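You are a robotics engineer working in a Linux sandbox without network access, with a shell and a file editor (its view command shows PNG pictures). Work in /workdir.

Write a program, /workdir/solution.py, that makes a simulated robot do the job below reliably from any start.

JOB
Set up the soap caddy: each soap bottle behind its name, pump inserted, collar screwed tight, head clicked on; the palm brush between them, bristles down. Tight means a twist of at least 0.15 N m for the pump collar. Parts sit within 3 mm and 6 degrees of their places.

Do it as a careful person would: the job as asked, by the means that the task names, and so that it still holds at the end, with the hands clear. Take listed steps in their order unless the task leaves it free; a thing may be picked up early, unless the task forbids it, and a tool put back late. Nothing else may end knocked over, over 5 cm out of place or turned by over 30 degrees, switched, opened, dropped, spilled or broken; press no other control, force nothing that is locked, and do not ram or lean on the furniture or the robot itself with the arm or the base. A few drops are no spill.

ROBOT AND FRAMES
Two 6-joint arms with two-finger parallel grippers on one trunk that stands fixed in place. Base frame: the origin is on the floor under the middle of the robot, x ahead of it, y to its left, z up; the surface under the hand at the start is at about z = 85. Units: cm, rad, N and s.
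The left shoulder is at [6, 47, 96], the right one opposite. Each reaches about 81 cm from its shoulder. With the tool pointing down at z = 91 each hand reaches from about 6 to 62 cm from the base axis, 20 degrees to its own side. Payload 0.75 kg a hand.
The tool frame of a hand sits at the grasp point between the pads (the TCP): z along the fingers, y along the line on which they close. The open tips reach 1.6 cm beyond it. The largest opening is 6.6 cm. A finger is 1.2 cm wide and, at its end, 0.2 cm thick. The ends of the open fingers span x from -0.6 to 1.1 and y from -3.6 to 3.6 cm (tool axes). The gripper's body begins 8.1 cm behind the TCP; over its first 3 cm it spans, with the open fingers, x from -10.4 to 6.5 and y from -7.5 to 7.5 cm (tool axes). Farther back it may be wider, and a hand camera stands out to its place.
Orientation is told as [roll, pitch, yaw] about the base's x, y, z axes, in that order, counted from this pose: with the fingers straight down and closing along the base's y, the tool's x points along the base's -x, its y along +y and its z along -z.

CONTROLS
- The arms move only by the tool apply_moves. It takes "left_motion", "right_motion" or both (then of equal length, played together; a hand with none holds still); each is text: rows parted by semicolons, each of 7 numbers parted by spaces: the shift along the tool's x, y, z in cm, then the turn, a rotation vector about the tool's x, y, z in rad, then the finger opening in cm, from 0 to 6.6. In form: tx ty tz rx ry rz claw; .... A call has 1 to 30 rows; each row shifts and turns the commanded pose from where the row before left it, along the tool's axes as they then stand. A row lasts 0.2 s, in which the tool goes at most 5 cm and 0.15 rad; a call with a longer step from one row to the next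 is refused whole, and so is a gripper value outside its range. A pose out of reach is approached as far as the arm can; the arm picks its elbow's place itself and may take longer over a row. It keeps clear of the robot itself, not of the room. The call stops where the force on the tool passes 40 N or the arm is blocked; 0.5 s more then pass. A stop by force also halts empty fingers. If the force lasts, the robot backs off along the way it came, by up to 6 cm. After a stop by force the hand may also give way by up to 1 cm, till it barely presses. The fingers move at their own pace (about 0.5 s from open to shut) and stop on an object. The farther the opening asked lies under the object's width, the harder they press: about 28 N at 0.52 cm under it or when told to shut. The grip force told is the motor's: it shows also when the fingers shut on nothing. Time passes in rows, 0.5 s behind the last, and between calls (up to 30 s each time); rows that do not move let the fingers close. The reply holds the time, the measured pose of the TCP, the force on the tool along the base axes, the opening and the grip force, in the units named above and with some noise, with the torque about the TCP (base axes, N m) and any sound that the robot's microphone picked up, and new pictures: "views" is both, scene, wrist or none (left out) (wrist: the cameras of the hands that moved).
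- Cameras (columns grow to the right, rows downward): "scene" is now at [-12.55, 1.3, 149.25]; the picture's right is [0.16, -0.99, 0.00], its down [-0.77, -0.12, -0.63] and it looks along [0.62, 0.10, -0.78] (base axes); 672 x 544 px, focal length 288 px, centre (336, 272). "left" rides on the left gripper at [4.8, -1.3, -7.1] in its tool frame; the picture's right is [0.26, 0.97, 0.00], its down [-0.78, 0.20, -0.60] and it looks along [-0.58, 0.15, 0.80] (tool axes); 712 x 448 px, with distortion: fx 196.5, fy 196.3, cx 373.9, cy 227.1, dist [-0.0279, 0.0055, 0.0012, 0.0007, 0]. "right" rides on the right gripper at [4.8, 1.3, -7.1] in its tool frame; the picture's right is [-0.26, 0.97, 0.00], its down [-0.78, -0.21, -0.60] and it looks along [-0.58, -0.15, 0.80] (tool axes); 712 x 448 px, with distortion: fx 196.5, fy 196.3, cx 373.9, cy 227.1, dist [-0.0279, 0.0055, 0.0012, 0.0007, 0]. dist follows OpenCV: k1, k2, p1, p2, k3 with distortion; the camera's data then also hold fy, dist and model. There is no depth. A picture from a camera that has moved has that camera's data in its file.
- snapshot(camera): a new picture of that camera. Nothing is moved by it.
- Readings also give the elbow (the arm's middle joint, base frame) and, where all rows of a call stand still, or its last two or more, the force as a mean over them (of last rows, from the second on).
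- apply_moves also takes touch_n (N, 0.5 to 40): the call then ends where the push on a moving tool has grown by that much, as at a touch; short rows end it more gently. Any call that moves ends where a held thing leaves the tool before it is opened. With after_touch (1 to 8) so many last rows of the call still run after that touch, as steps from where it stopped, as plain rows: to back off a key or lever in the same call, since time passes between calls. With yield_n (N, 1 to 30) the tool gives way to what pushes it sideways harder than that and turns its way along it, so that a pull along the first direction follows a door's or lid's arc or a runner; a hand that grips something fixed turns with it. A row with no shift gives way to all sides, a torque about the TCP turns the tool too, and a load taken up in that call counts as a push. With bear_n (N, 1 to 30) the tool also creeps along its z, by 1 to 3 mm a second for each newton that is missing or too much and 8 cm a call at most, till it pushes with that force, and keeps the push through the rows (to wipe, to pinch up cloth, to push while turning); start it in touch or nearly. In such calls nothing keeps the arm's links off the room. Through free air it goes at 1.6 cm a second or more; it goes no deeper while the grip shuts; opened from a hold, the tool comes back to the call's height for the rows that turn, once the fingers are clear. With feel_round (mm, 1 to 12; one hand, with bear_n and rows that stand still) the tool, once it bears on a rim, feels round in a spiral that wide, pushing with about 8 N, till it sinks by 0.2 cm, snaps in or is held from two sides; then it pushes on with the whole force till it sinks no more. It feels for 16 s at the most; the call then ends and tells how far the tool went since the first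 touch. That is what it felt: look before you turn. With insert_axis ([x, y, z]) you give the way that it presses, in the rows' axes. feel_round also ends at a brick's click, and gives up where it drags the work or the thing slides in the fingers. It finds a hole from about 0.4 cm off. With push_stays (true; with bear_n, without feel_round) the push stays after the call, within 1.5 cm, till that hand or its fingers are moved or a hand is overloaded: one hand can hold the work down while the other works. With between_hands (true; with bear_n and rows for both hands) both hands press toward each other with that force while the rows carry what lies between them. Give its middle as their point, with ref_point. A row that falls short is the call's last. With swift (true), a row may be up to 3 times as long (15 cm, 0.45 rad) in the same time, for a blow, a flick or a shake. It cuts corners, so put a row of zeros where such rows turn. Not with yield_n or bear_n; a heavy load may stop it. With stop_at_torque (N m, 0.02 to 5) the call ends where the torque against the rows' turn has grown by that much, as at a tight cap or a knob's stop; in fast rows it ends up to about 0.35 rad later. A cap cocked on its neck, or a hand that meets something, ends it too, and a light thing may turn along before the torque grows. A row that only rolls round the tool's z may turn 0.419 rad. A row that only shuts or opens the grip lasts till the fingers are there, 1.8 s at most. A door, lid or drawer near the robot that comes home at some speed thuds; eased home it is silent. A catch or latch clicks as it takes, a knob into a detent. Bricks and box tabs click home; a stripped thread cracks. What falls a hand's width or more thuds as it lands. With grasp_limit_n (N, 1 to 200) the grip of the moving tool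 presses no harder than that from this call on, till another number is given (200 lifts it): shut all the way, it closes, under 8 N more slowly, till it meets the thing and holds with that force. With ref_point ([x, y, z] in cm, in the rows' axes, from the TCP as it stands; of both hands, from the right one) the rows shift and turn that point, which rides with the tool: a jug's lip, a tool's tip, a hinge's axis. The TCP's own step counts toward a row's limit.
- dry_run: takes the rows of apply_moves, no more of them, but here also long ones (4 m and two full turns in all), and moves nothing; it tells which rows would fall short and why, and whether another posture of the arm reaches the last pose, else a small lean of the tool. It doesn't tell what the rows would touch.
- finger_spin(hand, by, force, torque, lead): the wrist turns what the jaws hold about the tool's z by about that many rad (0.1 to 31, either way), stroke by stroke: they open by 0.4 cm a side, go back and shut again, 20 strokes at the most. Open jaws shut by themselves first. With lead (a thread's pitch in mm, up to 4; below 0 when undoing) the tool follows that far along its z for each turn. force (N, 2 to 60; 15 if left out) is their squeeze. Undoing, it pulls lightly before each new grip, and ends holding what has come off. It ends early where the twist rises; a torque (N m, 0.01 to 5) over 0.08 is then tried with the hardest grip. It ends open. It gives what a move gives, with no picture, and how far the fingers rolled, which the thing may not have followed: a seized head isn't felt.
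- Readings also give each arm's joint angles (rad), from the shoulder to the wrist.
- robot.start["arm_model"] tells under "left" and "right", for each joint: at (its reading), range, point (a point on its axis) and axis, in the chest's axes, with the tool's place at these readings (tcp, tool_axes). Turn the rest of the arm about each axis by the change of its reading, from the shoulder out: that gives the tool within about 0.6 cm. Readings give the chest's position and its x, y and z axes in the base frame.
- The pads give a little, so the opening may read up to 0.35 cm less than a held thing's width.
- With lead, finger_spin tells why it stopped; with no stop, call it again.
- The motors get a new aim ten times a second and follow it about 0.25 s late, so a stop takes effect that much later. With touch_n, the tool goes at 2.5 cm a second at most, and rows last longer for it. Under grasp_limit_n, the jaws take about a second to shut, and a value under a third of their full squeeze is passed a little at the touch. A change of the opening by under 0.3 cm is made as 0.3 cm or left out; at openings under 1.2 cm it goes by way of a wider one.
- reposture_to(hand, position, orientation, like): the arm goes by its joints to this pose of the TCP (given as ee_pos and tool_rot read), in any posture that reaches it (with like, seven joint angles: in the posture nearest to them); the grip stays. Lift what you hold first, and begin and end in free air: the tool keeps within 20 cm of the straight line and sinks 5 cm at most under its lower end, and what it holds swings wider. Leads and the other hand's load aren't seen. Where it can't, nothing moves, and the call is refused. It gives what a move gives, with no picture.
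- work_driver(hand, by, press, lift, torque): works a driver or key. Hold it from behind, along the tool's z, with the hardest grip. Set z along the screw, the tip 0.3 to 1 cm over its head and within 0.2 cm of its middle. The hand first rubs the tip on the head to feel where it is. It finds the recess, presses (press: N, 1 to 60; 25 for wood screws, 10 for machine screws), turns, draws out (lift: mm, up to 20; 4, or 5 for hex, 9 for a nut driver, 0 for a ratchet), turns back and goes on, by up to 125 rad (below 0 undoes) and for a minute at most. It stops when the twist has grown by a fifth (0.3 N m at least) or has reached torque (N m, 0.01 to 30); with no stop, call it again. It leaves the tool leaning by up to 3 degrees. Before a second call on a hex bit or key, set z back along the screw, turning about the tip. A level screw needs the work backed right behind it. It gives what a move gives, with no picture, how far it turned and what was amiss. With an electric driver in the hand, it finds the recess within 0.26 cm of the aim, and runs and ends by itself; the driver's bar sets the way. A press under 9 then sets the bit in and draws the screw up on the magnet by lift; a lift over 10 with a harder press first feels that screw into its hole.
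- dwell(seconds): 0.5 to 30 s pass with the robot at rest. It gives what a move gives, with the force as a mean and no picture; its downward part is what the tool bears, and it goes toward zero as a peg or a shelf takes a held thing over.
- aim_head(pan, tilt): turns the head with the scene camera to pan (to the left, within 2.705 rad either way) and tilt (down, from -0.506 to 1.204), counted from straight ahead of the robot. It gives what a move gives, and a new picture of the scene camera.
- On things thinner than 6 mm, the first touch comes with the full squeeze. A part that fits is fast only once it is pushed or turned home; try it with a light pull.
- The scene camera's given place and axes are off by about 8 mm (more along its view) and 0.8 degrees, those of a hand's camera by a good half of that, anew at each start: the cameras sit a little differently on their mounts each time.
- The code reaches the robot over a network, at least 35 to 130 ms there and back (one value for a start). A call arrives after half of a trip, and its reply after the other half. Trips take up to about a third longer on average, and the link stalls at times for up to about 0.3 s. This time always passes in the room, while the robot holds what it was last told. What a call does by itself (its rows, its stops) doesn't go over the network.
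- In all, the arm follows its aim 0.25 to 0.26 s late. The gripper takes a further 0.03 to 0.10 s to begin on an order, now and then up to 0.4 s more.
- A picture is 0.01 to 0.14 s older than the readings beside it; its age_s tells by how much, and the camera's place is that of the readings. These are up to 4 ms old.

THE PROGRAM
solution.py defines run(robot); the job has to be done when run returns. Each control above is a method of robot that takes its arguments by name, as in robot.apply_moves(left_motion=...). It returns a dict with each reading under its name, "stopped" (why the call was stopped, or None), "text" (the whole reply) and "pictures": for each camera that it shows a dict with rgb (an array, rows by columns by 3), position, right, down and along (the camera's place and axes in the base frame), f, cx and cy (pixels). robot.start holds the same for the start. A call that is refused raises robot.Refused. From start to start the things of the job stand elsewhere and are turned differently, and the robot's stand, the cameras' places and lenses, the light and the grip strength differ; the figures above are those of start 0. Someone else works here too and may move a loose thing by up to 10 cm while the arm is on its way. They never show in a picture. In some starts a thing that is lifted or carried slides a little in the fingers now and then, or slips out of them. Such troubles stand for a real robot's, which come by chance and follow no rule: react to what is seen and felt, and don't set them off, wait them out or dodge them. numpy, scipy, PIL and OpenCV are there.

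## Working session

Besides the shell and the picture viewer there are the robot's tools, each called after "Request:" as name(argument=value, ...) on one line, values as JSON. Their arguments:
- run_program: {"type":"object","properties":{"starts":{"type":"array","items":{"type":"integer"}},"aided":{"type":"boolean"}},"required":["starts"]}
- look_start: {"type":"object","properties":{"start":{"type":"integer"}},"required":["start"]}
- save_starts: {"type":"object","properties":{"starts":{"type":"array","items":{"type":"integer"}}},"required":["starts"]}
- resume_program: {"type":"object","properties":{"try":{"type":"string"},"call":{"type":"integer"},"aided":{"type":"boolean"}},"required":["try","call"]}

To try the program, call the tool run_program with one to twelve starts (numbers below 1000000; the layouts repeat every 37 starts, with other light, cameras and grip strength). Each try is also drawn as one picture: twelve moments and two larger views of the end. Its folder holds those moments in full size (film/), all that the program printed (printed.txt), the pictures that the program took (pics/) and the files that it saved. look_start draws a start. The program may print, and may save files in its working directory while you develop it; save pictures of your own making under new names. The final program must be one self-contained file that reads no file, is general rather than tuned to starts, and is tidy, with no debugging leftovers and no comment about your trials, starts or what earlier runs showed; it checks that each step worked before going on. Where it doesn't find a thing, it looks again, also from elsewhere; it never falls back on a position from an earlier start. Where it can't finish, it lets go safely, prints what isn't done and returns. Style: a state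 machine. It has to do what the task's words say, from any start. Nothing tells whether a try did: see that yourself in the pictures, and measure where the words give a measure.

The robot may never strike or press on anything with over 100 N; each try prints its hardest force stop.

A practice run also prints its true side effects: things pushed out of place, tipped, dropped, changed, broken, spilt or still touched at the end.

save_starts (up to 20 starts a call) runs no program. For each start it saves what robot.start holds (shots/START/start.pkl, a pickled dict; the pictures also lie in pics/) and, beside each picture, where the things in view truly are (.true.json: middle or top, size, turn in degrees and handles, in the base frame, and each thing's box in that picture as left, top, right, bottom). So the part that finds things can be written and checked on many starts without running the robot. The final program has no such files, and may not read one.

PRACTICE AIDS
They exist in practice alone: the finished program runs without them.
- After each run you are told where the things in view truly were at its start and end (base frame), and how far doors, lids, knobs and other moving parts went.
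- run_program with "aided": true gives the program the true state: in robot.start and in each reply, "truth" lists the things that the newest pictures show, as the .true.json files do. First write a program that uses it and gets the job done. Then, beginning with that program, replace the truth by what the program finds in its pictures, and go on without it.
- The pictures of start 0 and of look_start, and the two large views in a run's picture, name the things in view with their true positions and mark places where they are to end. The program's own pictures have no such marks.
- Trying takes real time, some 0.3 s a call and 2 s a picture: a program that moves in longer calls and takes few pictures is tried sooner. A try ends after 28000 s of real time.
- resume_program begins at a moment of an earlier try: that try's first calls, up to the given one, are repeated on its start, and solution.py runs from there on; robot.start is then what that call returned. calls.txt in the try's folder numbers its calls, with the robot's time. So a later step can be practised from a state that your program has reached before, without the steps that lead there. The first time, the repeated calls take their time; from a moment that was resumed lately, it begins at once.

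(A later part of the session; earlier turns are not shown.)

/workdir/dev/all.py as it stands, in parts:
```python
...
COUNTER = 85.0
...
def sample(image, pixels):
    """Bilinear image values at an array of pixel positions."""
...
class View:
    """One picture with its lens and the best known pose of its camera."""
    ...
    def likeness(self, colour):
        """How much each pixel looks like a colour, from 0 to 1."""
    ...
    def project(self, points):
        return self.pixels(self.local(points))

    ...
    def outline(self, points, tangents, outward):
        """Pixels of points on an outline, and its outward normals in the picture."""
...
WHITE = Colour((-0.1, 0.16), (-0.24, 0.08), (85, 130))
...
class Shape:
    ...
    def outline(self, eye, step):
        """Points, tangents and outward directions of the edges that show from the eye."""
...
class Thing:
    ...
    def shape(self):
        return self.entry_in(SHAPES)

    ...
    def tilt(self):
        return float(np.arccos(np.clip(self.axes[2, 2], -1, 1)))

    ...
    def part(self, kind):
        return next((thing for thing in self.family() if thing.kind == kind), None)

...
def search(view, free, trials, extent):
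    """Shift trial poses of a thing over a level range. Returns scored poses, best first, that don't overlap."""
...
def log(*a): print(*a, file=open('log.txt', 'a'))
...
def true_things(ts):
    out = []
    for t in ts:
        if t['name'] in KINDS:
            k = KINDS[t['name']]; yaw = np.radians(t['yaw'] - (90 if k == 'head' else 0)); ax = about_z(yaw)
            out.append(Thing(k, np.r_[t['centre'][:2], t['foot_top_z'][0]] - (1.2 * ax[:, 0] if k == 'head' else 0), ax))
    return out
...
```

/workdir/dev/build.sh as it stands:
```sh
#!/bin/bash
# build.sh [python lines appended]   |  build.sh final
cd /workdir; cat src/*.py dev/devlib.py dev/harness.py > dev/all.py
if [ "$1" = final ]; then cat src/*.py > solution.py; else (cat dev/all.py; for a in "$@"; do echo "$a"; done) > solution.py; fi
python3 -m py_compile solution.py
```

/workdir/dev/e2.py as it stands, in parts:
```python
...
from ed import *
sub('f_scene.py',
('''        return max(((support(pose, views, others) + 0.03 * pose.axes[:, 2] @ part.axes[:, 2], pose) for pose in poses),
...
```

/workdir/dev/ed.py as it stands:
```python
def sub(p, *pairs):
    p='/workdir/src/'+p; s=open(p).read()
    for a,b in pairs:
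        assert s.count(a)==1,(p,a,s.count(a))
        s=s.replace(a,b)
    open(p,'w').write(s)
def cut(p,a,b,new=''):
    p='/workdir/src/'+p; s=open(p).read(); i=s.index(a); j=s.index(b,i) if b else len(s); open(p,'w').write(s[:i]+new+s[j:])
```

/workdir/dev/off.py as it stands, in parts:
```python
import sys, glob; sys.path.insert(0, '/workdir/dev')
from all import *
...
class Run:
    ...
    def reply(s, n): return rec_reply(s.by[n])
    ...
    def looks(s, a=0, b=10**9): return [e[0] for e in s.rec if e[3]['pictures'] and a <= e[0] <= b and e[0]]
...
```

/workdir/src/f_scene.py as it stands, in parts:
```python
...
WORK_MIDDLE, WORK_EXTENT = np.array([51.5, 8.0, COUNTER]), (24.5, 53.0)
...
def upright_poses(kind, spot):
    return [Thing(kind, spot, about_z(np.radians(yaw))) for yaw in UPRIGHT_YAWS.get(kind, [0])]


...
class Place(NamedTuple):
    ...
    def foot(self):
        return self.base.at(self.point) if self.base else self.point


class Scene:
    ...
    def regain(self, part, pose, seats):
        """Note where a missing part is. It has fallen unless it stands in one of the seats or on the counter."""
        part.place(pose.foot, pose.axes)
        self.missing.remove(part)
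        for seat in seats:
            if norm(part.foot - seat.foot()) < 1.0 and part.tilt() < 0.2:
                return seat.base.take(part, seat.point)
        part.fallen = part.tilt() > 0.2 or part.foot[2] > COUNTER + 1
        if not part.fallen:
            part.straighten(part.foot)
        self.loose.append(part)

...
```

Request:
run_program(starts=[37,42,46,48,49,50,51,52,53,54,55,56], aided=true)

```text
start 37: the program ran to its end; ended at 874 s after 233 calls; force stops 0; side effects: none; picture: runs/031_start37/film.png
truly, at the start (base frame, cm): soap caddy middle [52.2, -3.5, 86.5], turned -84.0 degrees; dish soap bottle middle [38.5, 20.4, 90.8], turned -57.0 degrees; pump insert middle [50.1, -21.5, 91.9], turned -82.0 degrees; hand soap bottle middle [50.5, 20.9, 90.8], turned 12.0 degrees; pump insert middle [50.9, -27.1, 91.9], turned -82.0 degrees; palm brush middle [64.3, -27.0, 88.7], turned 76.0 degrees; pump collar middle [51.4, 12.3, 85.9], turned -120.0 degrees; pump head middle [37.3, 3.9, 86.1], turned -91.0 degrees; pump collar middle [39.4, -1.5, 85.9], turned -80.0 degrees; pump head middle [37.2, -17.8, 86.1], turned -24.0 degrees; pump stand middle [50.5, -24.3, 89.7], turned -82.0 degrees; dish cloth middle [71.2, -8.2, 85.3], its own corners [[57.5, 4.0, 85.5], [58.8, -20.9, 85.3], [83.8, -19.9, 85.5], [82.7, 5.0, 85.4]], 100% lying open
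truly, at the end (base frame, cm): soap caddy middle [52.2, -3.5, 86.5], turned -84.0 degrees; dish soap bottle middle [51.5, 4.0, 91.6], turned -59.0 degrees; pump insert middle [49.7, -5.5, 89.1], turned -60.0 degrees; hand soap bottle middle [50.5, 20.9, 90.8], turned 12.0 degrees; pump insert middle [50.9, -27.0, 91.9], turned -82.0 degrees; palm brush middle [64.3, -27.0, 88.7], turned 76.0 degrees; pump collar middle [51.4, 12.3, 85.9], turned -120.0 degrees; pump head middle [37.3, 3.9, 86.1], turned -91.0 degrees; pump collar middle [39.4, -1.5, 85.9], turned -80.0 degrees; pump head middle [37.2, -17.8, 86.1], turned -24.0 degrees; pump stand middle [50.5, -24.2, 89.7], turned -82.0 degrees; sink stopper middle [64.0, 30.0, 86.9], turned -90.0 degrees; scrubbing brush middle [65.7, 18.1, 89.2], turned -20.0 degrees
truly, parts that move: rice cooker heat dial turns from 210 (shut) to 0 (open) degrees: 210 at the start, 210 to 210 on the way, 210 at the end; green box clasp turns from 0 (shut) to 150 (open) degrees: 14 at the start, 14 to 14 on the way, 14 at the end; steel cooking tweezers arm turns from 0 (shut) to 3 (open) degrees: 0.1 at the start, 0.1 to 0.1 on the way, 0.1 at the end
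Setback in CARRY: the held thing left the tool (test)
Setback in SEEK: no insert is in sight

start 42: the program ran to its end; ended at 1174 s after 516 calls; force stops 0; side effects: none; picture: runs/031_start42/film.png
truly, at the start (base frame, cm): soap caddy middle [52.4, 6.4, 86.5], turned 89.0 degrees; dish soap bottle middle [38.5, 34.1, 90.8], turned -89.0 degrees; pump insert middle [52.4, -15.5, 91.9], turned -90.0 degrees; hand soap bottle middle [50.0, 28.0, 90.8], turned 128.0 degrees; pump insert middle [52.4, -21.1, 91.9], turned -90.0 degrees; palm brush middle [38.2, -22.2, 88.7], turned 131.0 degrees; pump collar middle [40.8, 8.0, 85.9], turned -119.0 degrees; pump head middle [42.7, 15.0, 86.1], turned -109.0 degrees; pump collar middle [36.0, 19.4, 85.9], turned -88.0 degrees; pump head middle [41.3, -7.4, 86.1], turned 106.0 degrees; pump stand middle [52.4, -18.3, 89.7], turned -90.0 degrees
truly, at the end (base frame, cm): soap caddy middle [52.3, 6.4, 86.5], turned 90.0 degrees; dish soap bottle middle [52.3, -1.1, 91.6], turned 0.0 degrees; pump insert middle [52.1, -1.1, 94.9], turned -127.0 degrees; hand soap bottle middle [52.3, 13.9, 91.6], turned 108.0 degrees; pump insert middle [52.3, 13.9, 94.9], turned 55.0 degrees; palm brush middle [38.2, -22.2, 88.7], turned 131.0 degrees; pump collar middle [40.8, 8.0, 85.9], turned -119.0 degrees; pump head middle [42.7, 15.0, 86.1], turned -109.0 degrees; pump collar middle [52.3, 13.9, 97.1], turned -113.0 degrees; pump head middle [41.3, -7.4, 86.1], turned 106.0 degrees; scrubbing brush middle [65.7, 28.1, 89.2], turned -20.0 degrees; sink stopper middle [64.0, 40.0, 86.9], turned -90.0 degrees; dish cloth middle [71.2, 1.8, 85.3], its own corners [[57.5, 14.0, 85.5], [58.9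, -10.9, 85.3], [83.8, -10.0, 85.5], [82.7, 15.0, 85.4]], 100% lying open; pump stand middle [52.3, -18.4, 89.7], turned -89.0 degrees
truly, parts that move: rice cooker heat dial turns from 210 (shut) to 0 (open) degrees: 210 at the start, 210 to 210 on the way, 210 at the end; right store cupboard door turns from 0 (shut) to 108 (open) degrees: 0 at the start, 0 to 0 on the way, 0 at the end; left store cupboard door turns from 0 (shut) to 108 (open) degrees: 0 at the start, 0 to 0 on the way, 0 at the end
Setback in CARRY: the held thing left the tool (test)
Setback in SEAT: the insert has slid far in the fingers
Setback in CARRY: the held thing left the tool (test)
Setback in CARRY: there is no clear route
Setback in CARRY: there is no clear route
Setback in CARRY: there is no clear route
Setback in CARRY: there is no clear route
Setback in CARRY: there is no clear route
^^^
  File "solution.py", line 1340, in regain
    part.straighten(part.foot)
    ~~~~~~~~~~~~~~~^^^^^^^^^^^
  File "solution.py", line 613, in straighten
    self.place(foot, about_z(np.arctan2(self.axes[1, 0], self.axes[0, 0]) * bool(len(self.shape.boxes))))
                                                                                     ^^^^^^^^^^
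  File "solution.py", line 580, in shape
    return self.entry_in(SHAPES)
           ~~~~~~~~~~~~~^^^^^^^^
  File "solution.py", line 576, in entry_in
    return table.get("fallen " * self.fallen + self.kind, table.get(self.kind))
                     ~~~~~~~~~~^~~~~~~~~~~~~
TypeError: can't multiply sequence by non-int of type 'numpy.bool'

start 46: the program ran to its end; ended at 1433 s after 695 calls; force stops 0; side effects: none; picture: runs/031_start46/film.png
truly, at the start (base frame, cm): soap caddy middle [49.2, -3.5, 86.5], turned -88.0 degrees; dish soap bottle middle [46.7, 32.7, 90.8], turned -103.0 degrees; pump insert middle [51.7, -19.6, 91.9], turned -72.0 degrees; hand soap bottle middle [43.7, 15.6, 90.8], turned 154.0 degrees; pump insert middle [53.5, -24.9, 91.9], turned -72.0 degrees; palm brush middle [37.8, -30.7, 88.7], turned 130.0 degrees; pump collar middle [40.8, 1.3, 85.9], turned -101.0 degrees; pump head middle [37.4, -4.6, 86.1], turned -66.0 degrees; pump collar middle [36.1, 8.0, 85.9], turned -125.0 degrees; pump head middle [40.0, -16.3, 86.1], turned -161.0 degrees; pump stand middle [52.6, -22.3, 89.7], turned -72.0 degrees; scrubbing brush middle [65.7, 18.1, 89.2], turned -20.0 degrees; dish cloth middle [71.2, -8.2, 85.3], its own corners [[57.5, 4.0, 85.5], [58.8, -20.9, 85.3], [83.8, -20.0, 85.5], [82.7, 5.0, 85.4]], 100% lying open
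truly, at the end (base frame, cm): soap caddy middle [49.1, -3.6, 86.5], turned -88.0 degrees; dish soap bottle middle [48.7, 3.9, 91.6], turned -122.0 degrees; pump insert middle [48.8, 3.9, 94.9], turned -27.0 degrees; hand soap bottle middle [49.3, -11.0, 91.6], turned 159.0 degrees; pump insert middle [49.3, -11.0, 94.9], turned 86.0 degrees; palm brush middle [37.8, -30.7, 88.7], turned 130.0 degrees; pump collar middle [48.7, 3.9, 97.1], turned -132.0 degrees; pump head middle [35.0, 17.4, 86.1], turned -128.0 degrees; pump collar middle [49.3, -11.0, 97.1], turned -170.0 degrees; pump head middle [40.0, -16.3, 86.1], turned -161.0 degrees; scrubbing brush middle [65.7, 18.1, 89.2], turned -20.0 degrees; sink stopper middle [64.0, 30.0, 86.9], turned -90.0 degrees; pump stand middle [52.6, -22.3, 89.7], turned -72.0 degrees; dish cloth middle [71.2, -8.2, 85.3], its own corners [[57.5, 4.0, 85.5], [58.8, -20.9, 85.3], [83.8, -20.0, 85.5], [82.7, 5.0, 85.4]], 100% lying open
truly, parts that move: rice cooker heat dial turns from 210 (shut) to 0 (open) degrees: 210 at the start, 210 to 210 on the way, 210 at the end; left store cupboard door turns from 0 (shut) to 108 (open) degrees: 0 at the start, 0 to 0 on the way, 0 at the end
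Setback in CARRY: the held thing left the tool (test)
Setback in CARRY: the held thing left the tool (test)
^^^
  File "solution.py", line 1340, in regain
    part.straighten(part.foot)
    ~~~~~~~~~~~~~~~^^^^^^^^^^^
  File "solution.py", line 613, in straighten
    self.place(foot, about_z(np.arctan2(self.axes[1, 0], self.axes[0, 0]) * bool(len(self.shape.boxes))))
                                                                                     ^^^^^^^^^^
  File "solution.py", line 580, in shape
    return self.entry_in(SHAPES)
           ~~~~~~~~~~~~~^^^^^^^^
  File "solution.py", line 576, in entry_in
    return table.get("fallen " * self.fallen + self.kind, table.get(self.kind))
                     ~~~~~~~~~~^~~~~~~~~~~~~
TypeError: can't multiply sequence by non-int of type 'numpy.bool'

start 48: the program ran to its end; ended at 514 s after 177 calls; force stops 0; side effects: none; picture: runs/031_start48/film.png
truly, at the start (base frame, cm): soap caddy middle [44.3, -1.3, 86.5], turned -92.0 degrees; dish soap bottle middle [40.3, 31.8, 90.8], turned 50.0 degrees; pump insert middle [46.5, -21.5, 91.9], turned -68.0 degrees; hand soap bottle middle [46.2, 15.9, 90.8], turned -69.0 degrees; pump insert middle [48.5, -26.7, 91.9], turned -68.0 degrees; palm brush middle [33.0, -19.5, 88.7], turned 24.0 degrees; pump collar middle [32.8, 7.6, 85.9], turned -87.0 degrees; pump head middle [34.4, -3.6, 86.1], turned -100.0 degrees; pump collar middle [35.7, 17.7, 85.9], turned 137.0 degrees; pump head middle [32.2, -11.2, 86.1], turned -68.0 degrees; pump stand middle [47.5, -24.1, 89.7], turned -68.0 degrees; scrubbing brush middle [60.7, 23.1, 89.2], turned -20.0 degrees; rice cooker heat dial middle [73.3, -21.0, 90.2], turned to 210.0 degrees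 (shut 210.0, open 0.0); dish cloth middle [66.2, -3.2, 85.3], its own corners [[52.5, 9.0, 85.5], [53.8, -15.9, 85.3], [78.8, -15.0, 85.5], [77.7, 10.0, 85.4]], 100% lying open
truly, at the end (base frame, cm): soap caddy middle [44.3, -1.3, 86.5], turned -92.0 degrees; dish soap bottle middle [44.4, 6.2, 91.6], turned 10.0 degrees; pump insert middle [38.9, 28.6, 86.0], turned 114.0 degrees; hand soap bottle middle [46.2, 15.9, 90.8], turned -69.0 degrees; pump insert middle [48.4, -26.7, 91.9], turned -67.0 degrees; palm brush middle [33.0, -19.5, 88.7], turned 24.0 degrees; pump collar middle [32.8, 7.6, 85.9], turned -87.0 degrees; pump head middle [34.4, -3.6, 86.1], turned -100.0 degrees; pump collar middle [35.7, 17.7, 85.9], turned 137.0 degrees; pump head middle [32.2, -11.2, 86.1], turned -68.0 degrees; pump stand middle [47.4, -24.1, 89.7], turned -67.0 degrees; sink stopper middle [59.0, 35.0, 86.9], turned -90.0 degrees; scrubbing brush middle [60.7, 23.1, 89.2], turned -20.0 degrees
truly, parts that move: rice cooker heat dial turns from 210 (shut) to 0 (open) degrees: 210 at the start, 210 to 210 on the way, 210 at the end; tap spout turns from -82 (shut) to 6 (open) degrees: 0 at the start, 0 to 0 on the way, 0 at the end; green box clasp turns from 0 (shut) to 150 (open) degrees: 14 at the start, 14 to 14 on the way, 14 at the end; steel cooking tweezers arm turns from 0 (shut) to 3 (open) degrees: 0.1 at the start, 0.1 to 0.1 on the way, 0.1 at the end; left store cupboard door turns from 0 (shut) to 108 (open) degrees: 0 at the start, 0 to 0 on the way, 0 at the end
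Setback in CARRY: the held thing left the tool (test)
Setback in CARRY: the seat cannot be seen from nearby
Setback in CARRY: the seat cannot be seen from nearby
Setback in CARRY: the seat cannot be seen from nearby
Setback in CARRY: the seat cannot be seen from nearby
Setback in CARRY: the seat cannot be seen from nearby
Setback in CARRY: the seat cannot be seen from nearby
Setback in CARRY: the seat cannot be seen from nearby
Setback in CARRY: the seat cannot be seen from nearby
Setback in CARRY: the seat cannot be seen from nearby
Setback in CARRY: the seat cannot be seen from nearby
Setback in CARRY: the seat cannot be seen from nearby
Setback in CARRY: the seat cannot be seen from nearby
Not done: seat the insert of the dish bottle
Not done: seat the collar of the dish bottle
Not done: tighten the collar of the dish bottle
Not done: seat the hand bottle
Not done: seat the insert of the hand bottle
Not done: seat the collar of the hand bottle
Not done: tighten the collar of the hand bottle
Not done: seat the head of the dish bottle
Not done: click the head of the dish bottle
Not done: seat the head of the hand bottle
Not done: click the head of the hand bottle
Not done: seat the brush

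start 49: the program ran to its end; ended at 721 s after 358 calls; force stops 0; side effects: none; picture: runs/031_start49/film.png
truly, at the start (base frame, cm): soap caddy middle [45.8, 9.3, 86.5], turned -103.0 degrees; dish soap bottle middle [38.3, 36.3, 90.8], turned 48.0 degrees; pump insert middle [34.5, -10.7, 91.9], turned -61.0 degrees; hand soap bottle middle [41.2, 27.2, 90.8], turned 165.0 degrees; pump insert middle [37.3, -15.6, 91.9], turned -61.0 degrees; palm brush middle [54.9, -15.1, 88.7], turned 3.0 degrees; pump collar middle [32.0, 8.9, 85.9], turned -119.0 degrees; pump head middle [34.5, 1.2, 86.1], turned -106.0 degrees; pump collar middle [33.6, 19.6, 85.9], turned -71.0 degrees; pump head middle [35.3, -3.9, 86.1], turned -95.0 degrees; pump stand middle [35.9, -13.2, 89.7], turned -61.0 degrees; scrubbing brush middle [60.7, 28.1, 89.2], turned -20.0 degrees
truly, at the end (base frame, cm): soap caddy middle [45.8, 9.2, 86.5], turned -104.0 degrees; dish soap bottle middle [47.6, 16.4, 91.6], turned 27.0 degrees; pump insert middle [47.6, 16.4, 94.9], turned -40.0 degrees; hand soap bottle middle [44.0, 1.8, 91.6], turned 144.0 degrees; pump insert middle [43.9, 1.9, 94.9], turned -60.0 degrees; palm brush middle [54.9, -15.1, 88.7], turned 3.0 degrees; pump collar middle [47.6, 16.4, 97.1], turned -112.0 degrees; pump head middle [34.5, 1.2, 86.1], turned -106.0 degrees; pump collar middle [57.8, -2.7, 86.4], turned -50.0 degrees; pump head middle [35.3, -3.9, 86.1], turned -95.0 degrees; pump stand middle [35.9, -13.1, 89.7], turned -61.0 degrees; dish cloth middle [66.2, 1.8, 85.3], its own corners [[52.5, 14.0, 85.5], [53.8, -10.9, 85.3], [78.8, -9.9, 85.5], [77.7, 15.0, 85.4]], 100% lying open; rice cooker heat dial middle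 [73.3, -16.0, 90.2], turned to 210.0 degrees (shut 210.0, open 0.0); sink stopper middle [59.0, 40.0, 86.9], turned -90.0 degrees; scrubbing brush middle [60.7, 28.1, 89.2], turned -20.0 degrees; rice cooker lid middle [86.3, -16.0, 106.5], turned -90.0 degrees
truly, parts that move: rice cooker heat dial turns from 210 (shut) to 0 (open) degrees: 210 at the start, 210 to 210 on the way, 210 at the end; left store cupboard door turns from 0 (shut) to 108 (open) degrees: 0 at the start, 0 to 0 on the way, 0 at the end
Setback in SEAT: the held thing left the tool (test)
Setback in SEAT: the held thing left the tool (test)
^^^
  File "solution.py", line 1340, in regain
    part.straighten(part.foot)
    ~~~~~~~~~~~~~~~^^^^^^^^^^^
  File "solution.py", line 613, in straighten
    self.place(foot, about_z(np.arctan2(self.axes[1, 0], self.axes[0, 0]) * bool(len(self.shape.boxes))))
                                                                                     ^^^^^^^^^^
  File "solution.py", line 580, in shape
    return self.entry_in(SHAPES)
           ~~~~~~~~~~~~~^^^^^^^^
  File "solution.py", line 576, in entry_in
    return table.get("fallen " * self.fallen + self.kind, table.get(self.kind))
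                     ~~~~~~~~~~^~~~~~~~~~~~~
TypeError: can't multiply sequence by non-int of type 'numpy.bool'

start 50: the program ran to its end; ended at 311 s after 118 calls; force stops 0; side effects: none; picture: runs/031_start50/film.png
truly, at the start (base frame, cm): soap caddy middle [50.2, 7.6, 86.5], turned -95.0 degrees; dish soap bottle middle [41.4, 33.4, 90.8], turned 25.0 degrees; pump insert middle [54.5, -11.1, 91.9], turned -103.0 degrees; hand soap bottle middle [51.2, 24.8, 90.8], turned -90.0 degrees; pump insert middle [53.2, -16.6, 91.9], turned -103.0 degrees; palm brush middle [37.8, -16.3, 88.7], turned 32.0 degrees; pump collar middle [36.2, 12.4, 85.9], turned 179.0 degrees; pump head middle [39.4, 2.3, 86.1], turned 64.0 degrees; pump collar middle [41.8, 17.6, 85.9], turned 74.0 degrees; pump head middle [40.6, -9.0, 86.1], turned -171.0 degrees; pump stand middle [53.9, -13.8, 89.7], turned -103.0 degrees; scrubbing brush middle [65.7, 28.1, 89.2], turned -20.0 degrees
truly, at the end (base frame, cm): soap caddy middle [50.2, 7.6, 86.5], turned -96.0 degrees; dish soap bottle middle [46.5, 37.7, 90.8], turned -24.0 degrees; pump insert middle [54.5, -11.1, 91.9], turned -103.0 degrees; hand soap bottle middle [51.2, 24.8, 90.8], turned -89.0 degrees; pump insert middle [53.2, -16.6, 91.9], turned -103.0 degrees; palm brush middle [37.8, -16.3, 88.7], turned 32.0 degrees; pump collar middle [36.2, 12.4, 85.9], turned 179.0 degrees; pump head middle [39.4, 2.3, 86.1], turned 64.0 degrees; pump collar middle [40.7, 17.9, 85.9], turned 80.0 degrees; pump head middle [40.6, -9.0, 86.1], turned -171.0 degrees; scrubbing brush middle [65.7, 28.1, 89.2], turned -20.0 degrees; sink stopper middle [64.0, 40.0, 86.9], turned -90.0 degrees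; pump stand middle [53.9, -13.8, 89.7], turned -103.0 degrees
truly, parts that move: rice cooker heat dial turns from 210 (shut) to 0 (open) degrees: 210 at the start, 210 to 210 on the way, 210 at the end; left store cupboard door turns from 0 (shut) to 108 (open) degrees: 0 at the start, 0 to 0 on the way, 0 at the end
Setback in CARRY: the held thing left the tool (test)
Setback in SEAT: stopped in row 3 (left hand): the held thing left the tool; the commanded pose is now the measured one
Setback in RECOVER: the arm cannot follow a straight line here
^^^
  File "solution.py", line 1340, in regain
    part.straighten(part.foot)
    ~~~~~~~~~~~~~~~^^^^^^^^^^^
  File "solution.py", line 613, in straighten
    self.place(foot, about_z(np.arctan2(self.axes[1, 0], self.axes[0, 0]) * bool(len(self.shape.boxes))))
                                                                                     ^^^^^^^^^^
  File "solution.py", line 580, in shape
    return self.entry_in(SHAPES)
           ~~~~~~~~~~~~~^^^^^^^^
  File "solution.py", line 576, in entry_in
    return table.get("fallen " * self.fallen + self.kind, table.get(self.kind))
                     ~~~~~~~~~~^~~~~~~~~~~~~
TypeError: can't multiply sequence by non-int of type 'numpy.bool'

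start 51: the program ran to its end; ended at 924 s after 280 calls; force stops 0; side effects: none; picture: runs/031_start51/film.png
truly, at the start (base frame, cm): soap caddy middle [57.7, 0.6, 86.5], turned -92.0 degrees; dish soap bottle middle [52.2, 33.7, 90.8], turned -64.0 degrees; pump insert middle [47.9, -15.9, 91.9], turned -69.0 degrees; hand soap bottle middle [54.5, 19.7, 90.8], turned -105.0 degrees; pump insert middle [49.9, -21.1, 91.9], turned -69.0 degrees; palm brush middle [73.5, -25.2, 88.7], turned 178.0 degrees; pump collar middle [40.6, 8.8, 85.9], turned -96.0 degrees; pump head middle [46.2, -1.8, 86.1], turned -178.0 degrees; pump collar middle [46.1, 12.5, 85.9], turned -165.0 degrees; pump head middle [48.9, -8.3, 86.1], turned -102.0 degrees
truly, at the end (base frame, cm): soap caddy middle [57.7, 0.6, 86.5], turned -92.0 degrees; dish soap bottle middle [58.0, 8.1, 91.6], turned -65.0 degrees; pump insert middle [57.9, 8.1, 94.9], turned -62.0 degrees; hand soap bottle middle [54.5, 19.7, 90.8], turned -105.0 degrees; pump insert middle [50.1, -21.3, 91.9], turned -71.0 degrees; palm brush middle [73.5, -25.2, 88.7], turned 178.0 degrees; pump collar middle [40.6, 8.8, 85.9], turned -96.0 degrees; pump head middle [46.2, -1.8, 86.1], turned -178.0 degrees; pump collar middle [46.1, 12.5, 85.9], turned -165.0 degrees; pump head middle [48.9, -8.3, 86.1], turned -102.0 degrees; scrubbing brush middle [70.7, 23.1, 89.2], turned -20.0 degrees; sink stopper middle [69.0, 35.0, 86.9], turned -90.0 degrees; pump stand middle [49.1, -18.6, 89.7], turned -70.0 degrees; dish cloth middle [76.2, -3.2, 85.3], its own corners [[62.5, 9.0, 85.5], [63.8, -15.9, 85.3], [88.8, -14.9, 85.5], [87.7, 10.0, 85.4]], 100% lying open
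truly, parts that move: rice cooker heat dial turns from 210 (shut) to 0 (open) degrees: 210 at the start, 210 to 210 on the way, 210 at the end; tap spout turns from -82 (shut) to 6 (open) degrees: 0 at the start, 0 to 0 on the way, 0 at the end; green box clasp turns from 0 (shut) to 150 (open) degrees: 14 at the start, 14 to 14 on the way, 14 at the end; steel cooking tweezers arm turns from 0 (shut) to 3 (open) degrees: 0.1 at the start, 0.1 to 0.1 on the way, 0.1 at the end
Setback in CARRY: the held thing left the tool (test)
^^^
  File "solution.py", line 1340, in regain
    part.straighten(part.foot)
    ~~~~~~~~~~~~~~~^^^^^^^^^^^
  File "solution.py", line 613, in straighten
    self.place(foot, about_z(np.arctan2(self.axes[1, 0], self.axes[0, 0]) * bool(len(self.shape.boxes))))
                                                                                     ^^^^^^^^^^
  File "solution.py", line 580, in shape
    return self.entry_in(SHAPES)
           ~~~~~~~~~~~~~^^^^^^^^
  File "solution.py", line 576, in entry_in
    return table.get("fallen " * self.fallen + self.kind, table.get(self.kind))
                     ~~~~~~~~~~^~~~~~~~~~~~~
TypeError: can't multiply sequence by non-int of type 'numpy.bool'

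start 52: the program ran to its end; ended at 243 s after 41 calls; force stops 0; side effects: none; picture: runs/031_start52/film.png
truly, at the start (base frame, cm): soap caddy middle [45.0, 9.8, 86.5], turned -77.0 degrees; dish soap bottle middle [39.9, 41.1, 90.8], turned -106.0 degrees; pump insert middle [48.0, -9.9, 91.9], turned -92.0 degrees; hand soap bottle middle [40.5, 32.5, 90.8], turned -64.0 degrees; pump insert middle [47.7, -15.5, 91.9], turned -92.0 degrees; palm brush middle [35.1, -12.9, 88.7], turned 156.0 degrees; pump collar middle [32.1, 16.6, 85.9], turned -168.0 degrees; pump head middle [34.3, 9.8, 86.1], turned -55.0 degrees; pump collar middle [31.7, 24.8, 85.9], turned -163.0 degrees; pump head middle [33.5, 1.8, 86.1], turned -101.0 degrees; pump stand middle [47.9, -12.7, 89.7], turned -92.0 degrees; scrubbing brush middle [60.7, 33.1, 89.2], turned -20.0 degrees
truly, at the end (base frame, cm): soap caddy middle [45.0, 9.8, 86.5], turned -77.0 degrees; dish soap bottle middle [39.9, 41.1, 90.8], turned -106.0 degrees; pump insert middle [48.0, -9.9, 91.9], turned -92.0 degrees; hand soap bottle middle [40.5, 32.5, 90.8], turned -64.0 degrees; pump insert middle [47.7, -15.5, 91.9], turned -92.0 degrees; palm brush middle [35.1, -12.9, 88.7], turned 156.0 degrees; pump collar middle [32.1, 16.6, 85.9], turned -168.0 degrees; pump head middle [34.3, 9.8, 86.1], turned -55.0 degrees; pump collar middle [31.7, 24.8, 85.9], turned -163.0 degrees; pump head middle [33.5, 1.8, 86.1], turned -101.0 degrees; scrubbing brush middle [60.7, 33.1, 89.2], turned -20.0 degrees; sink stopper middle [59.0, 45.0, 86.9], turned -90.0 degrees; pump stand middle [47.9, -12.7, 89.7], turned -92.0 degrees
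Setback in FIND_CADDY: the caddy is not in sight
Setback in FIND_CADDY: the caddy is not in sight
Setback in FIND_CADDY: the caddy is not in sight
Setback in FIND_CADDY: the caddy is not in sight
Setback in FIND_CADDY: the caddy is not in sight
Setback in FIND_CADDY: the caddy is not in sight
Setback in FIND_CADDY: the caddy is not in sight
Setback in FIND_CADDY: the caddy is not in sight
Setback in FIND_CADDY: the caddy is not in sight
Setback in FIND_CADDY: the caddy is not in sight
Setback in FIND_CADDY: the caddy is not in sight
Setback in FIND_CADDY: the caddy is not in sight
Setback in FIND_CADDY: the caddy is not in sight
Not done: set up the caddy

start 53: the program ran to its end; ended at 892 s after 331 calls; force stops 0; side effects: sc collar0 on the floor; picture: runs/031_start53/film.png
truly, at the start (base frame, cm): soap caddy middle [50.7, 4.3, 86.5], turned -104.0 degrees; dish soap bottle middle [40.5, 43.9, 90.8], turned 73.0 degrees; pump insert middle [56.9, -16.3, 91.9], turned -115.0 degrees; hand soap bottle middle [50.4, 21.7, 90.8], turned -98.0 degrees; pump insert middle [54.5, -21.4, 91.9], turned -115.0 degrees; palm brush middle [45.2, -14.6, 88.7], turned -10.0 degrees; pump collar middle [37.6, 16.2, 85.9], turned 154.0 degrees; pump head middle [36.9, 4.3, 86.1], turned -65.0 degrees; pump collar middle [42.1, 28.3, 85.9], turned 61.0 degrees; pump head middle [40.2, -4.5, 86.1], turned -88.0 degrees; pump stand middle [55.7, -18.9, 89.7], turned -115.0 degrees
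truly, at the end (base frame, cm): soap caddy middle [50.7, 4.3, 86.5], turned -104.0 degrees; dish soap bottle middle [52.7, 11.5, 91.6], turned 29.0 degrees; pump insert middle [56.9, -16.3, 91.9], turned -115.0 degrees; hand soap bottle middle [50.4, 21.7, 90.8], turned -98.0 degrees; pump insert middle [52.8, 11.4, 94.9], turned -99.0 degrees; palm brush middle [45.2, -14.6, 88.7], turned -10.0 degrees; pump head middle [37.2, 4.3, 86.1], turned -55.0 degrees; pump collar middle [42.1, 28.3, 85.9], turned 61.0 degrees; pump head middle [40.2, -4.5, 86.1], turned -88.0 degrees; sink stopper middle [64.0, 40.0, 86.9], turned -90.0 degrees; green sink strainer middle [73.6, 67.6, 81.8], turned -90.0 degrees; scrubbing brush middle [65.7, 28.1, 89.2], turned -20.0 degrees; cream soup bowl middle [94.1, 37.8, 97.8], turned -90.0 degrees; cream soup bowl middle [94.1, 37.7, 96.4], turned -90.0 degrees; cream soup bowl middle [94.1, 37.8, 95.1], turned -90.0 degrees; onion scrap middle [84.4, 71.7, 78.9], turned -90.0 degrees
truly, parts that move: rice cooker heat dial turns from 210 (shut) to 0 (open) degrees: 210 at the start, 210 to 210 on the way, 210 at the end; right store cupboard door turns from 0 (shut) to 108 (open) degrees: 0 at the start, 0 to 0 on the way, 0 at the end; left store cupboard door turns from 0 (shut) to 108 (open) degrees: 0 at the start, 0 to 0 on the way, 0 at the end; green box clasp turns from 0 (shut) to 150 (open) degrees: 14 at the start, 14 to 14 on the way, 14 at the end
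Setback in CARRY: the held thing left the tool (test)
Setback in CARRY: the held thing left the tool (test)
Setback in SEEK: no collar is in sight

start 54: the program ran to its end; ended at 491 s after 219 calls; force stops 0; side effects: none; picture: runs/031_start54/film.png
truly, at the start (base frame, cm): soap caddy middle [50.5, 15.5, 86.5], turned -96.0 degrees; dish soap bottle middle [38.7, 41.7, 90.8], turned -36.0 degrees; pump insert middle [49.8, -7.5, 91.9], turned -91.0 degrees; hand soap bottle middle [47.5, 33.9, 90.8], turned 100.0 degrees; pump insert middle [49.6, -13.1, 91.9], turned -91.0 degrees; palm brush middle [37.1, -11.8, 88.7], turned 50.0 degrees; pump collar middle [39.3, 14.6, 85.9], turned -104.0 degrees; pump head middle [39.5, 4.0, 86.1], turned -88.0 degrees; pump collar middle [36.2, 29.3, 85.9], turned -130.0 degrees; pump head middle [38.2, -2.2, 86.1], turned 164.0 degrees; pump stand middle [49.7, -10.3, 89.7], turned -91.0 degrees; scrubbing brush middle [65.7, 33.1, 89.2], turned -20.0 degrees; sink stopper middle [64.0, 45.0, 86.9], turned -90.0 degrees
truly, at the end (base frame, cm): soap caddy middle [50.5, 15.5, 86.5], turned -96.0 degrees; dish soap bottle middle [35.0, 9.1, 90.8], turned 108.0 degrees; pump insert middle [34.9, 9.0, 94.1], turned 157.0 degrees; hand soap bottle middle [47.5, 33.9, 90.8], turned 100.0 degrees; pump insert middle [49.6, -13.0, 91.9], turned -91.0 degrees; palm brush middle [37.1, -11.8, 88.7], turned 50.0 degrees; pump collar middle [39.3, 14.6, 85.9], turned -104.0 degrees; pump head middle [39.5, 4.0, 86.1], turned -88.0 degrees; pump collar middle [36.8, 24.6, 85.9], turned -135.0 degrees; pump head middle [38.2, -2.2, 86.1], turned 164.0 degrees; pump stand middle [49.6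, -10.3, 89.7], turned -91.0 degrees
truly, parts that move: rice cooker heat dial turns from 210 (shut) to 0 (open) degrees: 210 at the start, 210 to 210 on the way, 210 at the end; left store cupboard door turns from 0 (shut) to 108 (open) degrees: 0 at the start, 0 to 0 on the way, 0 at the end
Setback in PICK: stopped in row 9 (left hand): the held thing left the tool; the commanded pose is now the measured one
Setback in CARRY: the held thing left the tool (test)
^^^
  File "solution.py", line 1340, in regain
    part.straighten(part.foot)
    ~~~~~~~~~~~~~~~^^^^^^^^^^^
  File "solution.py", line 613, in straighten
    self.place(foot, about_z(np.arctan2(self.axes[1, 0], self.axes[0, 0]) * bool(len(self.shape.boxes))))
                                                                                     ^^^^^^^^^^
  File "solution.py", line 580, in shape
    return self.entry_in(SHAPES)
           ~~~~~~~~~~~~~^^^^^^^^
  File "solution.py", line 576, in entry_in
    return table.get("fallen " * self.fallen + self.kind, table.get(self.kind))
                     ~~~~~~~~~~^~~~~~~~~~~~~
TypeError: can't multiply sequence by non-int of type 'numpy.bool'

start 55: the program ran to its end; ended at 1190 s after 622 calls; force stops 0; side effects: none; picture: runs/031_start55/film.png
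truly, at the start (base frame, cm): soap caddy middle [53.1, 12.8, 86.5], turned -89.0 degrees; dish soap bottle middle [49.8, 39.9, 90.8], turned -17.0 degrees; pump insert middle [53.5, -11.3, 91.9], turned -101.0 degrees; hand soap bottle middle [55.1, 30.6, 90.8], turned -65.0 degrees; pump insert middle [52.5, -16.8, 91.9], turned -101.0 degrees; palm brush middle [43.3, -12.7, 88.7], turned -95.0 degrees; pump collar middle [43.5, 17.7, 85.9], turned -92.0 degrees; pump head middle [43.0, 9.2, 86.1], turned -66.0 degrees; pump collar middle [43.0, 30.1, 85.9], turned -57.0 degrees; pump head middle [43.7, -2.1, 86.1], turned -85.0 degrees; pump stand middle [53.0, -14.0, 89.7], turned -101.0 degrees
truly, at the end (base frame, cm): soap caddy middle [53.0, 12.9, 86.5], turned -90.0 degrees; dish soap bottle middle [53.1, 20.4, 91.6], turned -33.0 degrees; pump insert middle [53.1, 20.4, 94.9], turned -60.0 degrees; hand soap bottle middle [52.9, 5.3, 91.6], turned -96.0 degrees; pump insert middle [53.0, 5.4, 94.9], turned -14.0 degrees; palm brush middle [43.3, -12.7, 88.7], turned -95.0 degrees; pump collar middle [53.1, 20.4, 97.1], turned -122.0 degrees; pump head middle [54.1, 28.9, 86.1], turned 105.0 degrees; pump collar middle [52.9, 5.3, 97.1], turned 168.0 degrees; pump head middle [43.7, -2.1, 86.1], turned -85.0 degrees; sink stopper middle [69.0, 45.0, 86.9], turned -90.0 degrees; scrubbing brush middle [70.7, 33.1, 89.2], turned -20.0 degrees; cream soup bowl middle [99.1, 42.8, 97.8], turned -90.0 degrees; cream soup bowl middle [99.1, 42.7, 96.4], turned -90.0 degrees; cream soup bowl middle [99.1, 42.8, 95.1], turned -90.0 degrees; cream soup bowl middle [99.2, 42.8, 93.7], turned -90.0 degrees
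truly, parts that move: rice cooker heat dial turns from 210 (shut) to 0 (open) degrees: 210 at the start, 210 to 210 on the way, 210 at the end; right store cupboard door turns from 0 (shut) to 108 (open) degrees: 0 at the start, 0 to 0 on the way, 0 at the end; left store cupboard door turns from 0 (shut) to 108 (open) degrees: 0 at the start, 0 to 0 on the way, 0 at the end
Setback in CARRY: the held thing left the tool (test)
Setback in CARRY: there is no clear route
Setback in CARRY: there is no clear route
Setback in CARRY: there is no clear route
Setback in CARRY: there is no clear route
Setback in SEAT: the held thing left the tool (test)
^^^
  File "solution.py", line 1340, in regain
    part.straighten(part.foot)
    ~~~~~~~~~~~~~~~^^^^^^^^^^^
  File "solution.py", line 613, in straighten
    self.place(foot, about_z(np.arctan2(self.axes[1, 0], self.axes[0, 0]) * bool(len(self.shape.boxes))))
                                                                                     ^^^^^^^^^^
  File "solution.py", line 580, in shape
    return self.entry_in(SHAPES)
           ~~~~~~~~~~~~~^^^^^^^^
  File "solution.py", line 576, in entry_in
    return table.get("fallen " * self.fallen + self.kind, table.get(self.kind))
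                     ~~~~~~~~~~^~~~~~~~~~~~~
TypeError: can't multiply sequence by non-int of type 'numpy.bool'

start 56: the program ran to its end; ended at 1095 s after 271 calls; force stops 0; side effects: none; picture: runs/031_start56/film.png
truly, at the start (base frame, cm): soap caddy middle [46.9, 7.6, 86.5], turned -94.0 degrees; dish soap bottle middle [40.3, 40.2, 90.8], turned 63.0 degrees; pump insert middle [34.5, -11.2, 91.9], turned -57.0 degrees; hand soap bottle middle [36.7, 24.5, 90.8], turned -74.0 degrees; pump insert middle [37.5, -15.9, 91.9], turned -57.0 degrees; palm brush middle [48.1, -24.5, 88.7], turned 70.0 degrees; pump collar middle [31.6, 9.4, 85.9], turned 52.0 degrees; pump head middle [32.3, 1.2, 86.1], turned -102.0 degrees; pump collar middle [38.9, 13.4, 85.9], turned -79.0 degrees; pump head middle [36.5, -3.8, 86.1], turned -84.0 degrees; pump stand middle [36.0, -13.6, 89.7], turned -57.0 degrees; scrubbing brush middle [60.7, 28.1, 89.2], turned -20.0 degrees; sink stopper middle [59.0, 40.0, 86.9], turned -90.0 degrees
truly, at the end (base frame, cm): soap caddy middle [46.9, 7.6, 86.5], turned -94.0 degrees; dish soap bottle middle [47.4, 15.1, 91.6], turned 33.0 degrees; pump insert middle [34.5, -11.2, 91.9], turned -70.0 degrees; hand soap bottle middle [36.7, 24.5, 90.8], turned -74.0 degrees; pump insert middle [37.5, -15.9, 91.9], turned -57.0 degrees; palm brush middle [48.1, -24.5, 88.7], turned 70.0 degrees; pump collar middle [31.6, 9.4, 85.9], turned 52.0 degrees; pump head middle [32.3, 1.2, 86.1], turned -102.0 degrees; pump collar middle [38.9, 13.4, 85.9], turned -79.0 degrees; pump head middle [36.5, -3.8, 86.1], turned -84.0 degrees; sink stopper middle [59.0, 40.0, 86.9], turned -90.0 degrees;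 scrubbing brush middle [60.7, 28.1, 89.2], turned -20.0 degrees; pump stand middle [36.0, -13.6, 89.7], turned -57.0 degrees; cream soup bowl middle [89.1, 37.8, 97.8], turned -90.0 degrees; cream soup bowl middle [89.1, 37.7, 96.4], turned -90.0 degrees; cream soup bowl middle [89.1, 37.8, 95.1], turned -90.0 degrees
truly, parts that move: rice cooker heat dial turns from 210 (shut) to 0 (open) degrees: 210 at the start, 210 to 210 on the way, 210 at the end; green box clasp turns from 0 (shut) to 150 (open) degrees: 14 at the start, 14 to 14 on the way, 14 at the end; tap spout turns from -82 (shut) to 6 (open) degrees: 0 at the start, 0 to 0 on the way, 0 at the end; steel cooking tweezers arm turns from 0 (shut) to 3 (open) degrees: 0.1 at the start, 0.1 to 0.1 on the way, 0.1 at the end
Setback in CARRY: the held thing left the tool (test)
Setback in SEEK: no insert is in sight
```

```bash
cd /workdir && python3 - <<'E'
import sys; sys.path.insert(0,'/workdir/dev')
from ed import *
sub('f_scene.py',('part.fallen = part.tilt() > 0.2 or part.foot[2] > COUNTER + 1','part.fallen = bool(part.tilt() > 0.2 or part.foot[2] > COUNTER + 1)'))
E
bash dev/build.sh; cd dev; cat x6.py; python3 -c "
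from off import *
r=Run(31,52); n=r.looks()[0]; rep=r.reply(n); v=View(rep['pictures']['scene'])
t=[t for t in true_things(rep['truth'])]
for th in t:
    p=th.outline(v); core=v.project(p[0]-.5*p[2]); c=np.median(sample(v.colour,core),0); print(th.kind,c.round(0),np.log((c[[0,2]]+4)/(c[1]+4)).round(2),'like',sample(v.likeness(th.shape.colour),core).mean().round(2))
print([(round(s,2),p.foot.round(0)) for s,p in search(v,v.free,upright_poses('caddy',WORK_MIDDLE),WORK_EXTENT)])
cv2.imwrite('g.png',np.hstack([cv2.resize(v.rgb[...,::-1],None,fx=1.3,fy=1.3),cv2.resize(np.uint8(255*np.dstack([v.likeness(WHITE)]*3)),None,fx=1.3,fy=1.3)]))
"
```

```text
from off import *
variants=[WOOD]
for d in sorted(glob.glob('/workdir/runs/02[678]_start*')):
    a,s=d.split('/')[-1].split('_start'); r=Run(int(a),s)
    try: k,f=[x for x in r.jobs if 'READ_NAMES' in x[1]][0]
    except IndexError: continue
    j=undump(f)[0]; n=max(x for x in r.looks(0,k)); v=r.view(j,n)
    W=true_things(r.by[n][3]['truth']); t=[t for t in W if t.kind=='brush']
    if not t: continue
    t=t[0]; out=d[-11:]
    free=uncovered(v,[w for w in W if w.kind in('caddy','stand','dish bottle','hand bottle','insert')])
    for c in variants:
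        SHAPES['brush'].colour=c
        f=search(v,free,upright_poses('brush',WORK_MIDDLE),WORK_EXTENT)
        good=[(s,p) for s,p in f if norm(p.foot-t.foot)<3]; bad=[s for s,p in f if norm(p.foot-t.foot)>=3]
        out+=' | %.2f %5.1f %5.1f /%.2f'%((good[0][0],*((good[0][1].foot-t.foot)[:2]*10)) +(max(bad,default=0),) if good else (0,0,0,max(bad,default=0)))
    print(out)
caddy [102.  98.  86.] [ 0.03 -0.12] like 0.43
dish bottle [25. 52. 28.] [-0.64 -0.56] like 0.5
insert [133. 134. 129.] [-0.01 -0.04] like 0.7
hand bottle [105.  62.  28.] [ 0.5  -0.72] like 0.43
insert [129. 130. 125.] [-0.01 -0.03] like 0.66
brush [89. 69. 47.] [ 0.24 -0.35] like 0.53
collar [40. 39. 37.] [ 0.02 -0.05] like 0.38
head [103. 103. 101.] [-0.   -0.02] like 0.46
collar [50. 49. 45.] [ 0.03 -0.07] like 0.39
head [56. 55. 52.] [ 0.02 -0.05] like 0.39
scrubber [51. 46. 34.] [ 0.09 -0.29] like 0.4
stand [114. 116. 112.] [-0.01 -0.04] like 0.52
[(0.54, array([47., 11., 85.])), (0.44, array([46., 14., 85.])), (0.42, array([45., 17., 85.])), (0.38, array([47.,  7., 85.])), (0.37, array([48.,  3., 85.])), (0.37, array([49.,  0., 85.]))]
```

View /workdir/dev/g.png

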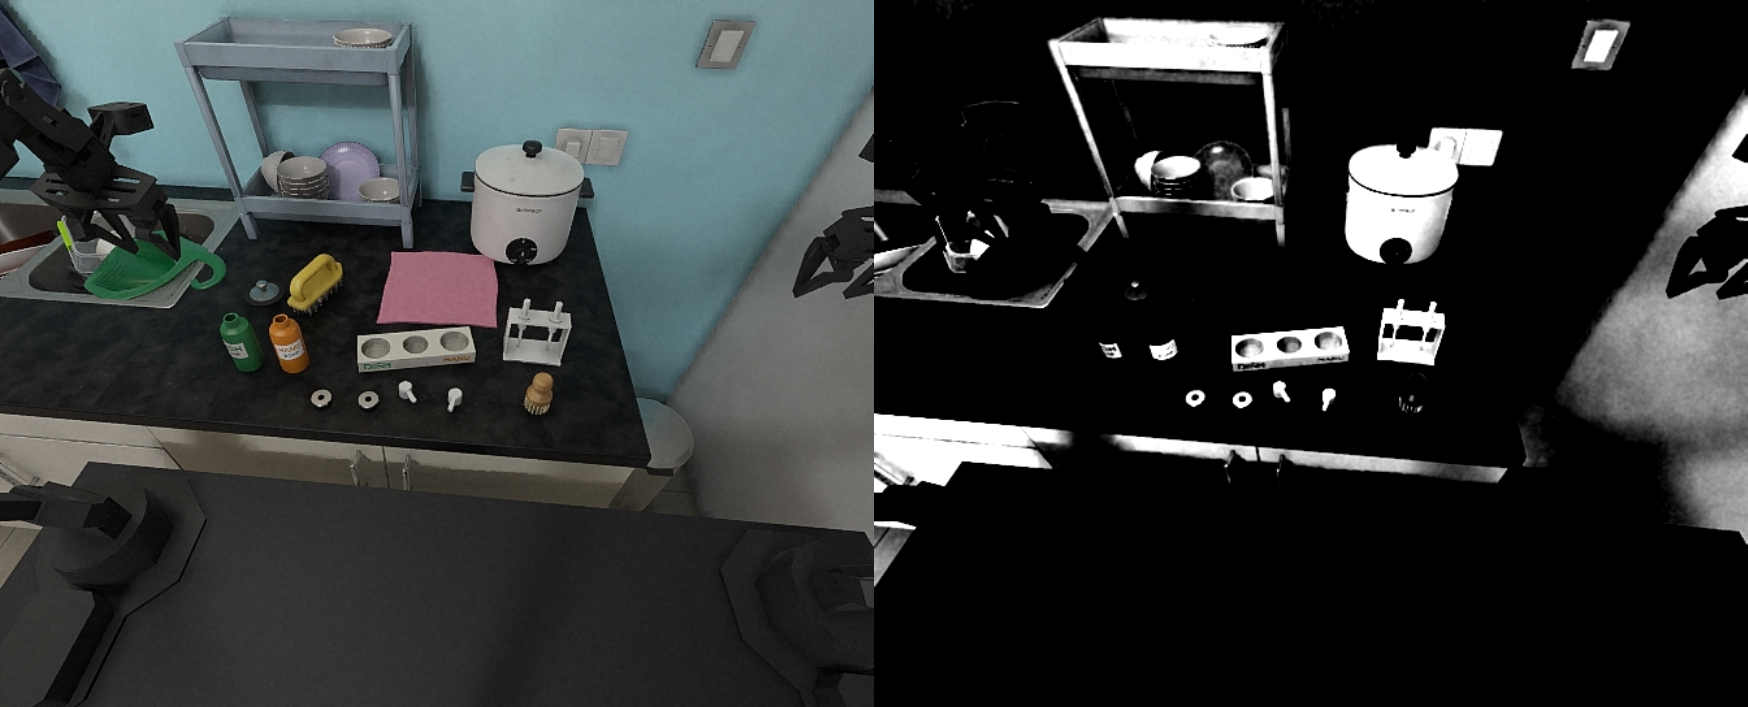

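Request:
save_starts(starts=[52,100,101,102,103,104,105,106,107,108,109,110,111,112,113,114,115,116,117,118])

```text
shots/52: start.pkl, pics/000_scene.true.json, pics/000_right.true.json, pics/000_left.true.json
shots/100: start.pkl, pics/000_scene.true.json, pics/000_right.true.json, pics/000_left.true.json
shots/101: start.pkl, pics/000_scene.true.json, pics/000_right.true.json, pics/000_left.true.json
shots/102: start.pkl, pics/000_scene.true.json, pics/000_right.true.json, pics/000_left.true.json
shots/103: start.pkl, pics/000_scene.true.json, pics/000_right.true.json, pics/000_left.true.json
shots/104: start.pkl, pics/000_scene.true.json, pics/000_right.true.json, pics/000_left.true.json
shots/105: start.pkl, pics/000_scene.true.json, pics/000_right.true.json, pics/000_left.true.json
shots/106: start.pkl, pics/000_scene.true.json, pics/000_right.true.json, pics/000_left.true.json
shots/107: start.pkl, pics/000_scene.true.json, pics/000_right.true.json, pics/000_left.true.json
shots/108: start.pkl, pics/000_scene.true.json, pics/000_right.true.json, pics/000_left.true.json
shots/109: start.pkl, pics/000_scene.true.json, pics/000_right.true.json, pics/000_left.true.json
shots/110: start.pkl, pics/000_scene.true.json, pics/000_right.true.json, pics/000_left.true.json
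shots/111: start.pkl, pics/000_scene.true.json, pics/000_right.true.json, pics/000_left.true.json
shots/112: start.pkl, pics/000_scene.true.json, pics/000_right.true.json, pics/000_left.true.json
shots/113: start.pkl, pics/000_scene.true.json, pics/000_right.true.json, pics/000_left.true.json
shots/114: start.pkl, pics/000_scene.true.json, pics/000_right.true.json, pics/000_left.true.json
shots/115: start.pkl, pics/000_scene.true.json, pics/000_right.true.json, pics/000_left.true.json
shots/116: start.pkl, pics/000_scene.true.json, pics/000_right.true.json, pics/000_left.true.json
shots/117: start.pkl, pics/000_scene.true.json, pics/000_right.true.json, pics/000_left.true.json
shots/118: start.pkl, pics/000_scene.true.json, pics/000_right.true.json, pics/000_left.true.json
```

```bash
cd /workdir && ls shots | wc -l; ls shots/100 shots/100/pics; df -h . | tail -1
```

```text
57
shots/100:
pics
start.pkl

shots/100/pics:
000_left.json
000_left.png
000_left.true.json
000_right.json
000_right.png
000_right.true.json
000_scene.json
000_scene.png
000_scene.true.json
/dev/vda        252G   18G   65G  21% /
```

Request:
save_starts(starts=[119,120,121,122,123,124,125,126,127,128,129,130,131,132,133,134,135,136,137,138])

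```text
shots/119: start.pkl, pics/000_scene.true.json, pics/000_right.true.json, pics/000_left.true.json
shots/120: start.pkl, pics/000_scene.true.json, pics/000_right.true.json, pics/000_left.true.json
shots/121: start.pkl, pics/000_scene.true.json, pics/000_right.true.json, pics/000_left.true.json
shots/122: start.pkl, pics/000_scene.true.json, pics/000_right.true.json, pics/000_left.true.json
shots/123: start.pkl, pics/000_scene.true.json, pics/000_right.true.json, pics/000_left.true.json
shots/124: start.pkl, pics/000_scene.true.json, pics/000_right.true.json, pics/000_left.true.json
shots/125: start.pkl, pics/000_scene.true.json, pics/000_right.true.json, pics/000_left.true.json
shots/126: start.pkl, pics/000_scene.true.json, pics/000_right.true.json, pics/000_left.true.json
shots/127: start.pkl, pics/000_scene.true.json, pics/000_right.true.json, pics/000_left.true.json
shots/128: start.pkl, pics/000_scene.true.json, pics/000_right.true.json, pics/000_left.true.json
shots/129: start.pkl, pics/000_scene.true.json, pics/000_right.true.json, pics/000_left.true.json
shots/130: start.pkl, pics/000_scene.true.json, pics/000_right.true.json, pics/000_left.true.json
shots/131: start.pkl, pics/000_scene.true.json, pics/000_right.true.json, pics/000_left.true.json
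shots/132: start.pkl, pics/000_scene.true.json, pics/000_right.true.json, pics/000_left.true.json
shots/133: start.pkl, pics/000_scene.true.json, pics/000_right.true.json, pics/000_left.true.json
shots/134: start.pkl, pics/000_scene.true.json, pics/000_right.true.json, pics/000_left.true.json
shots/135: start.pkl, pics/000_scene.true.json, pics/000_right.true.json, pics/000_left.true.json
shots/136: start.pkl, pics/000_scene.true.json, pics/000_right.true.json, pics/000_left.true.json
shots/137: start.pkl, pics/000_scene.true.json, pics/000_right.true.json, pics/000_left.true.json
shots/138: start.pkl, pics/000_scene.true.json, pics/000_right.true.json, pics/000_left.true.json
```

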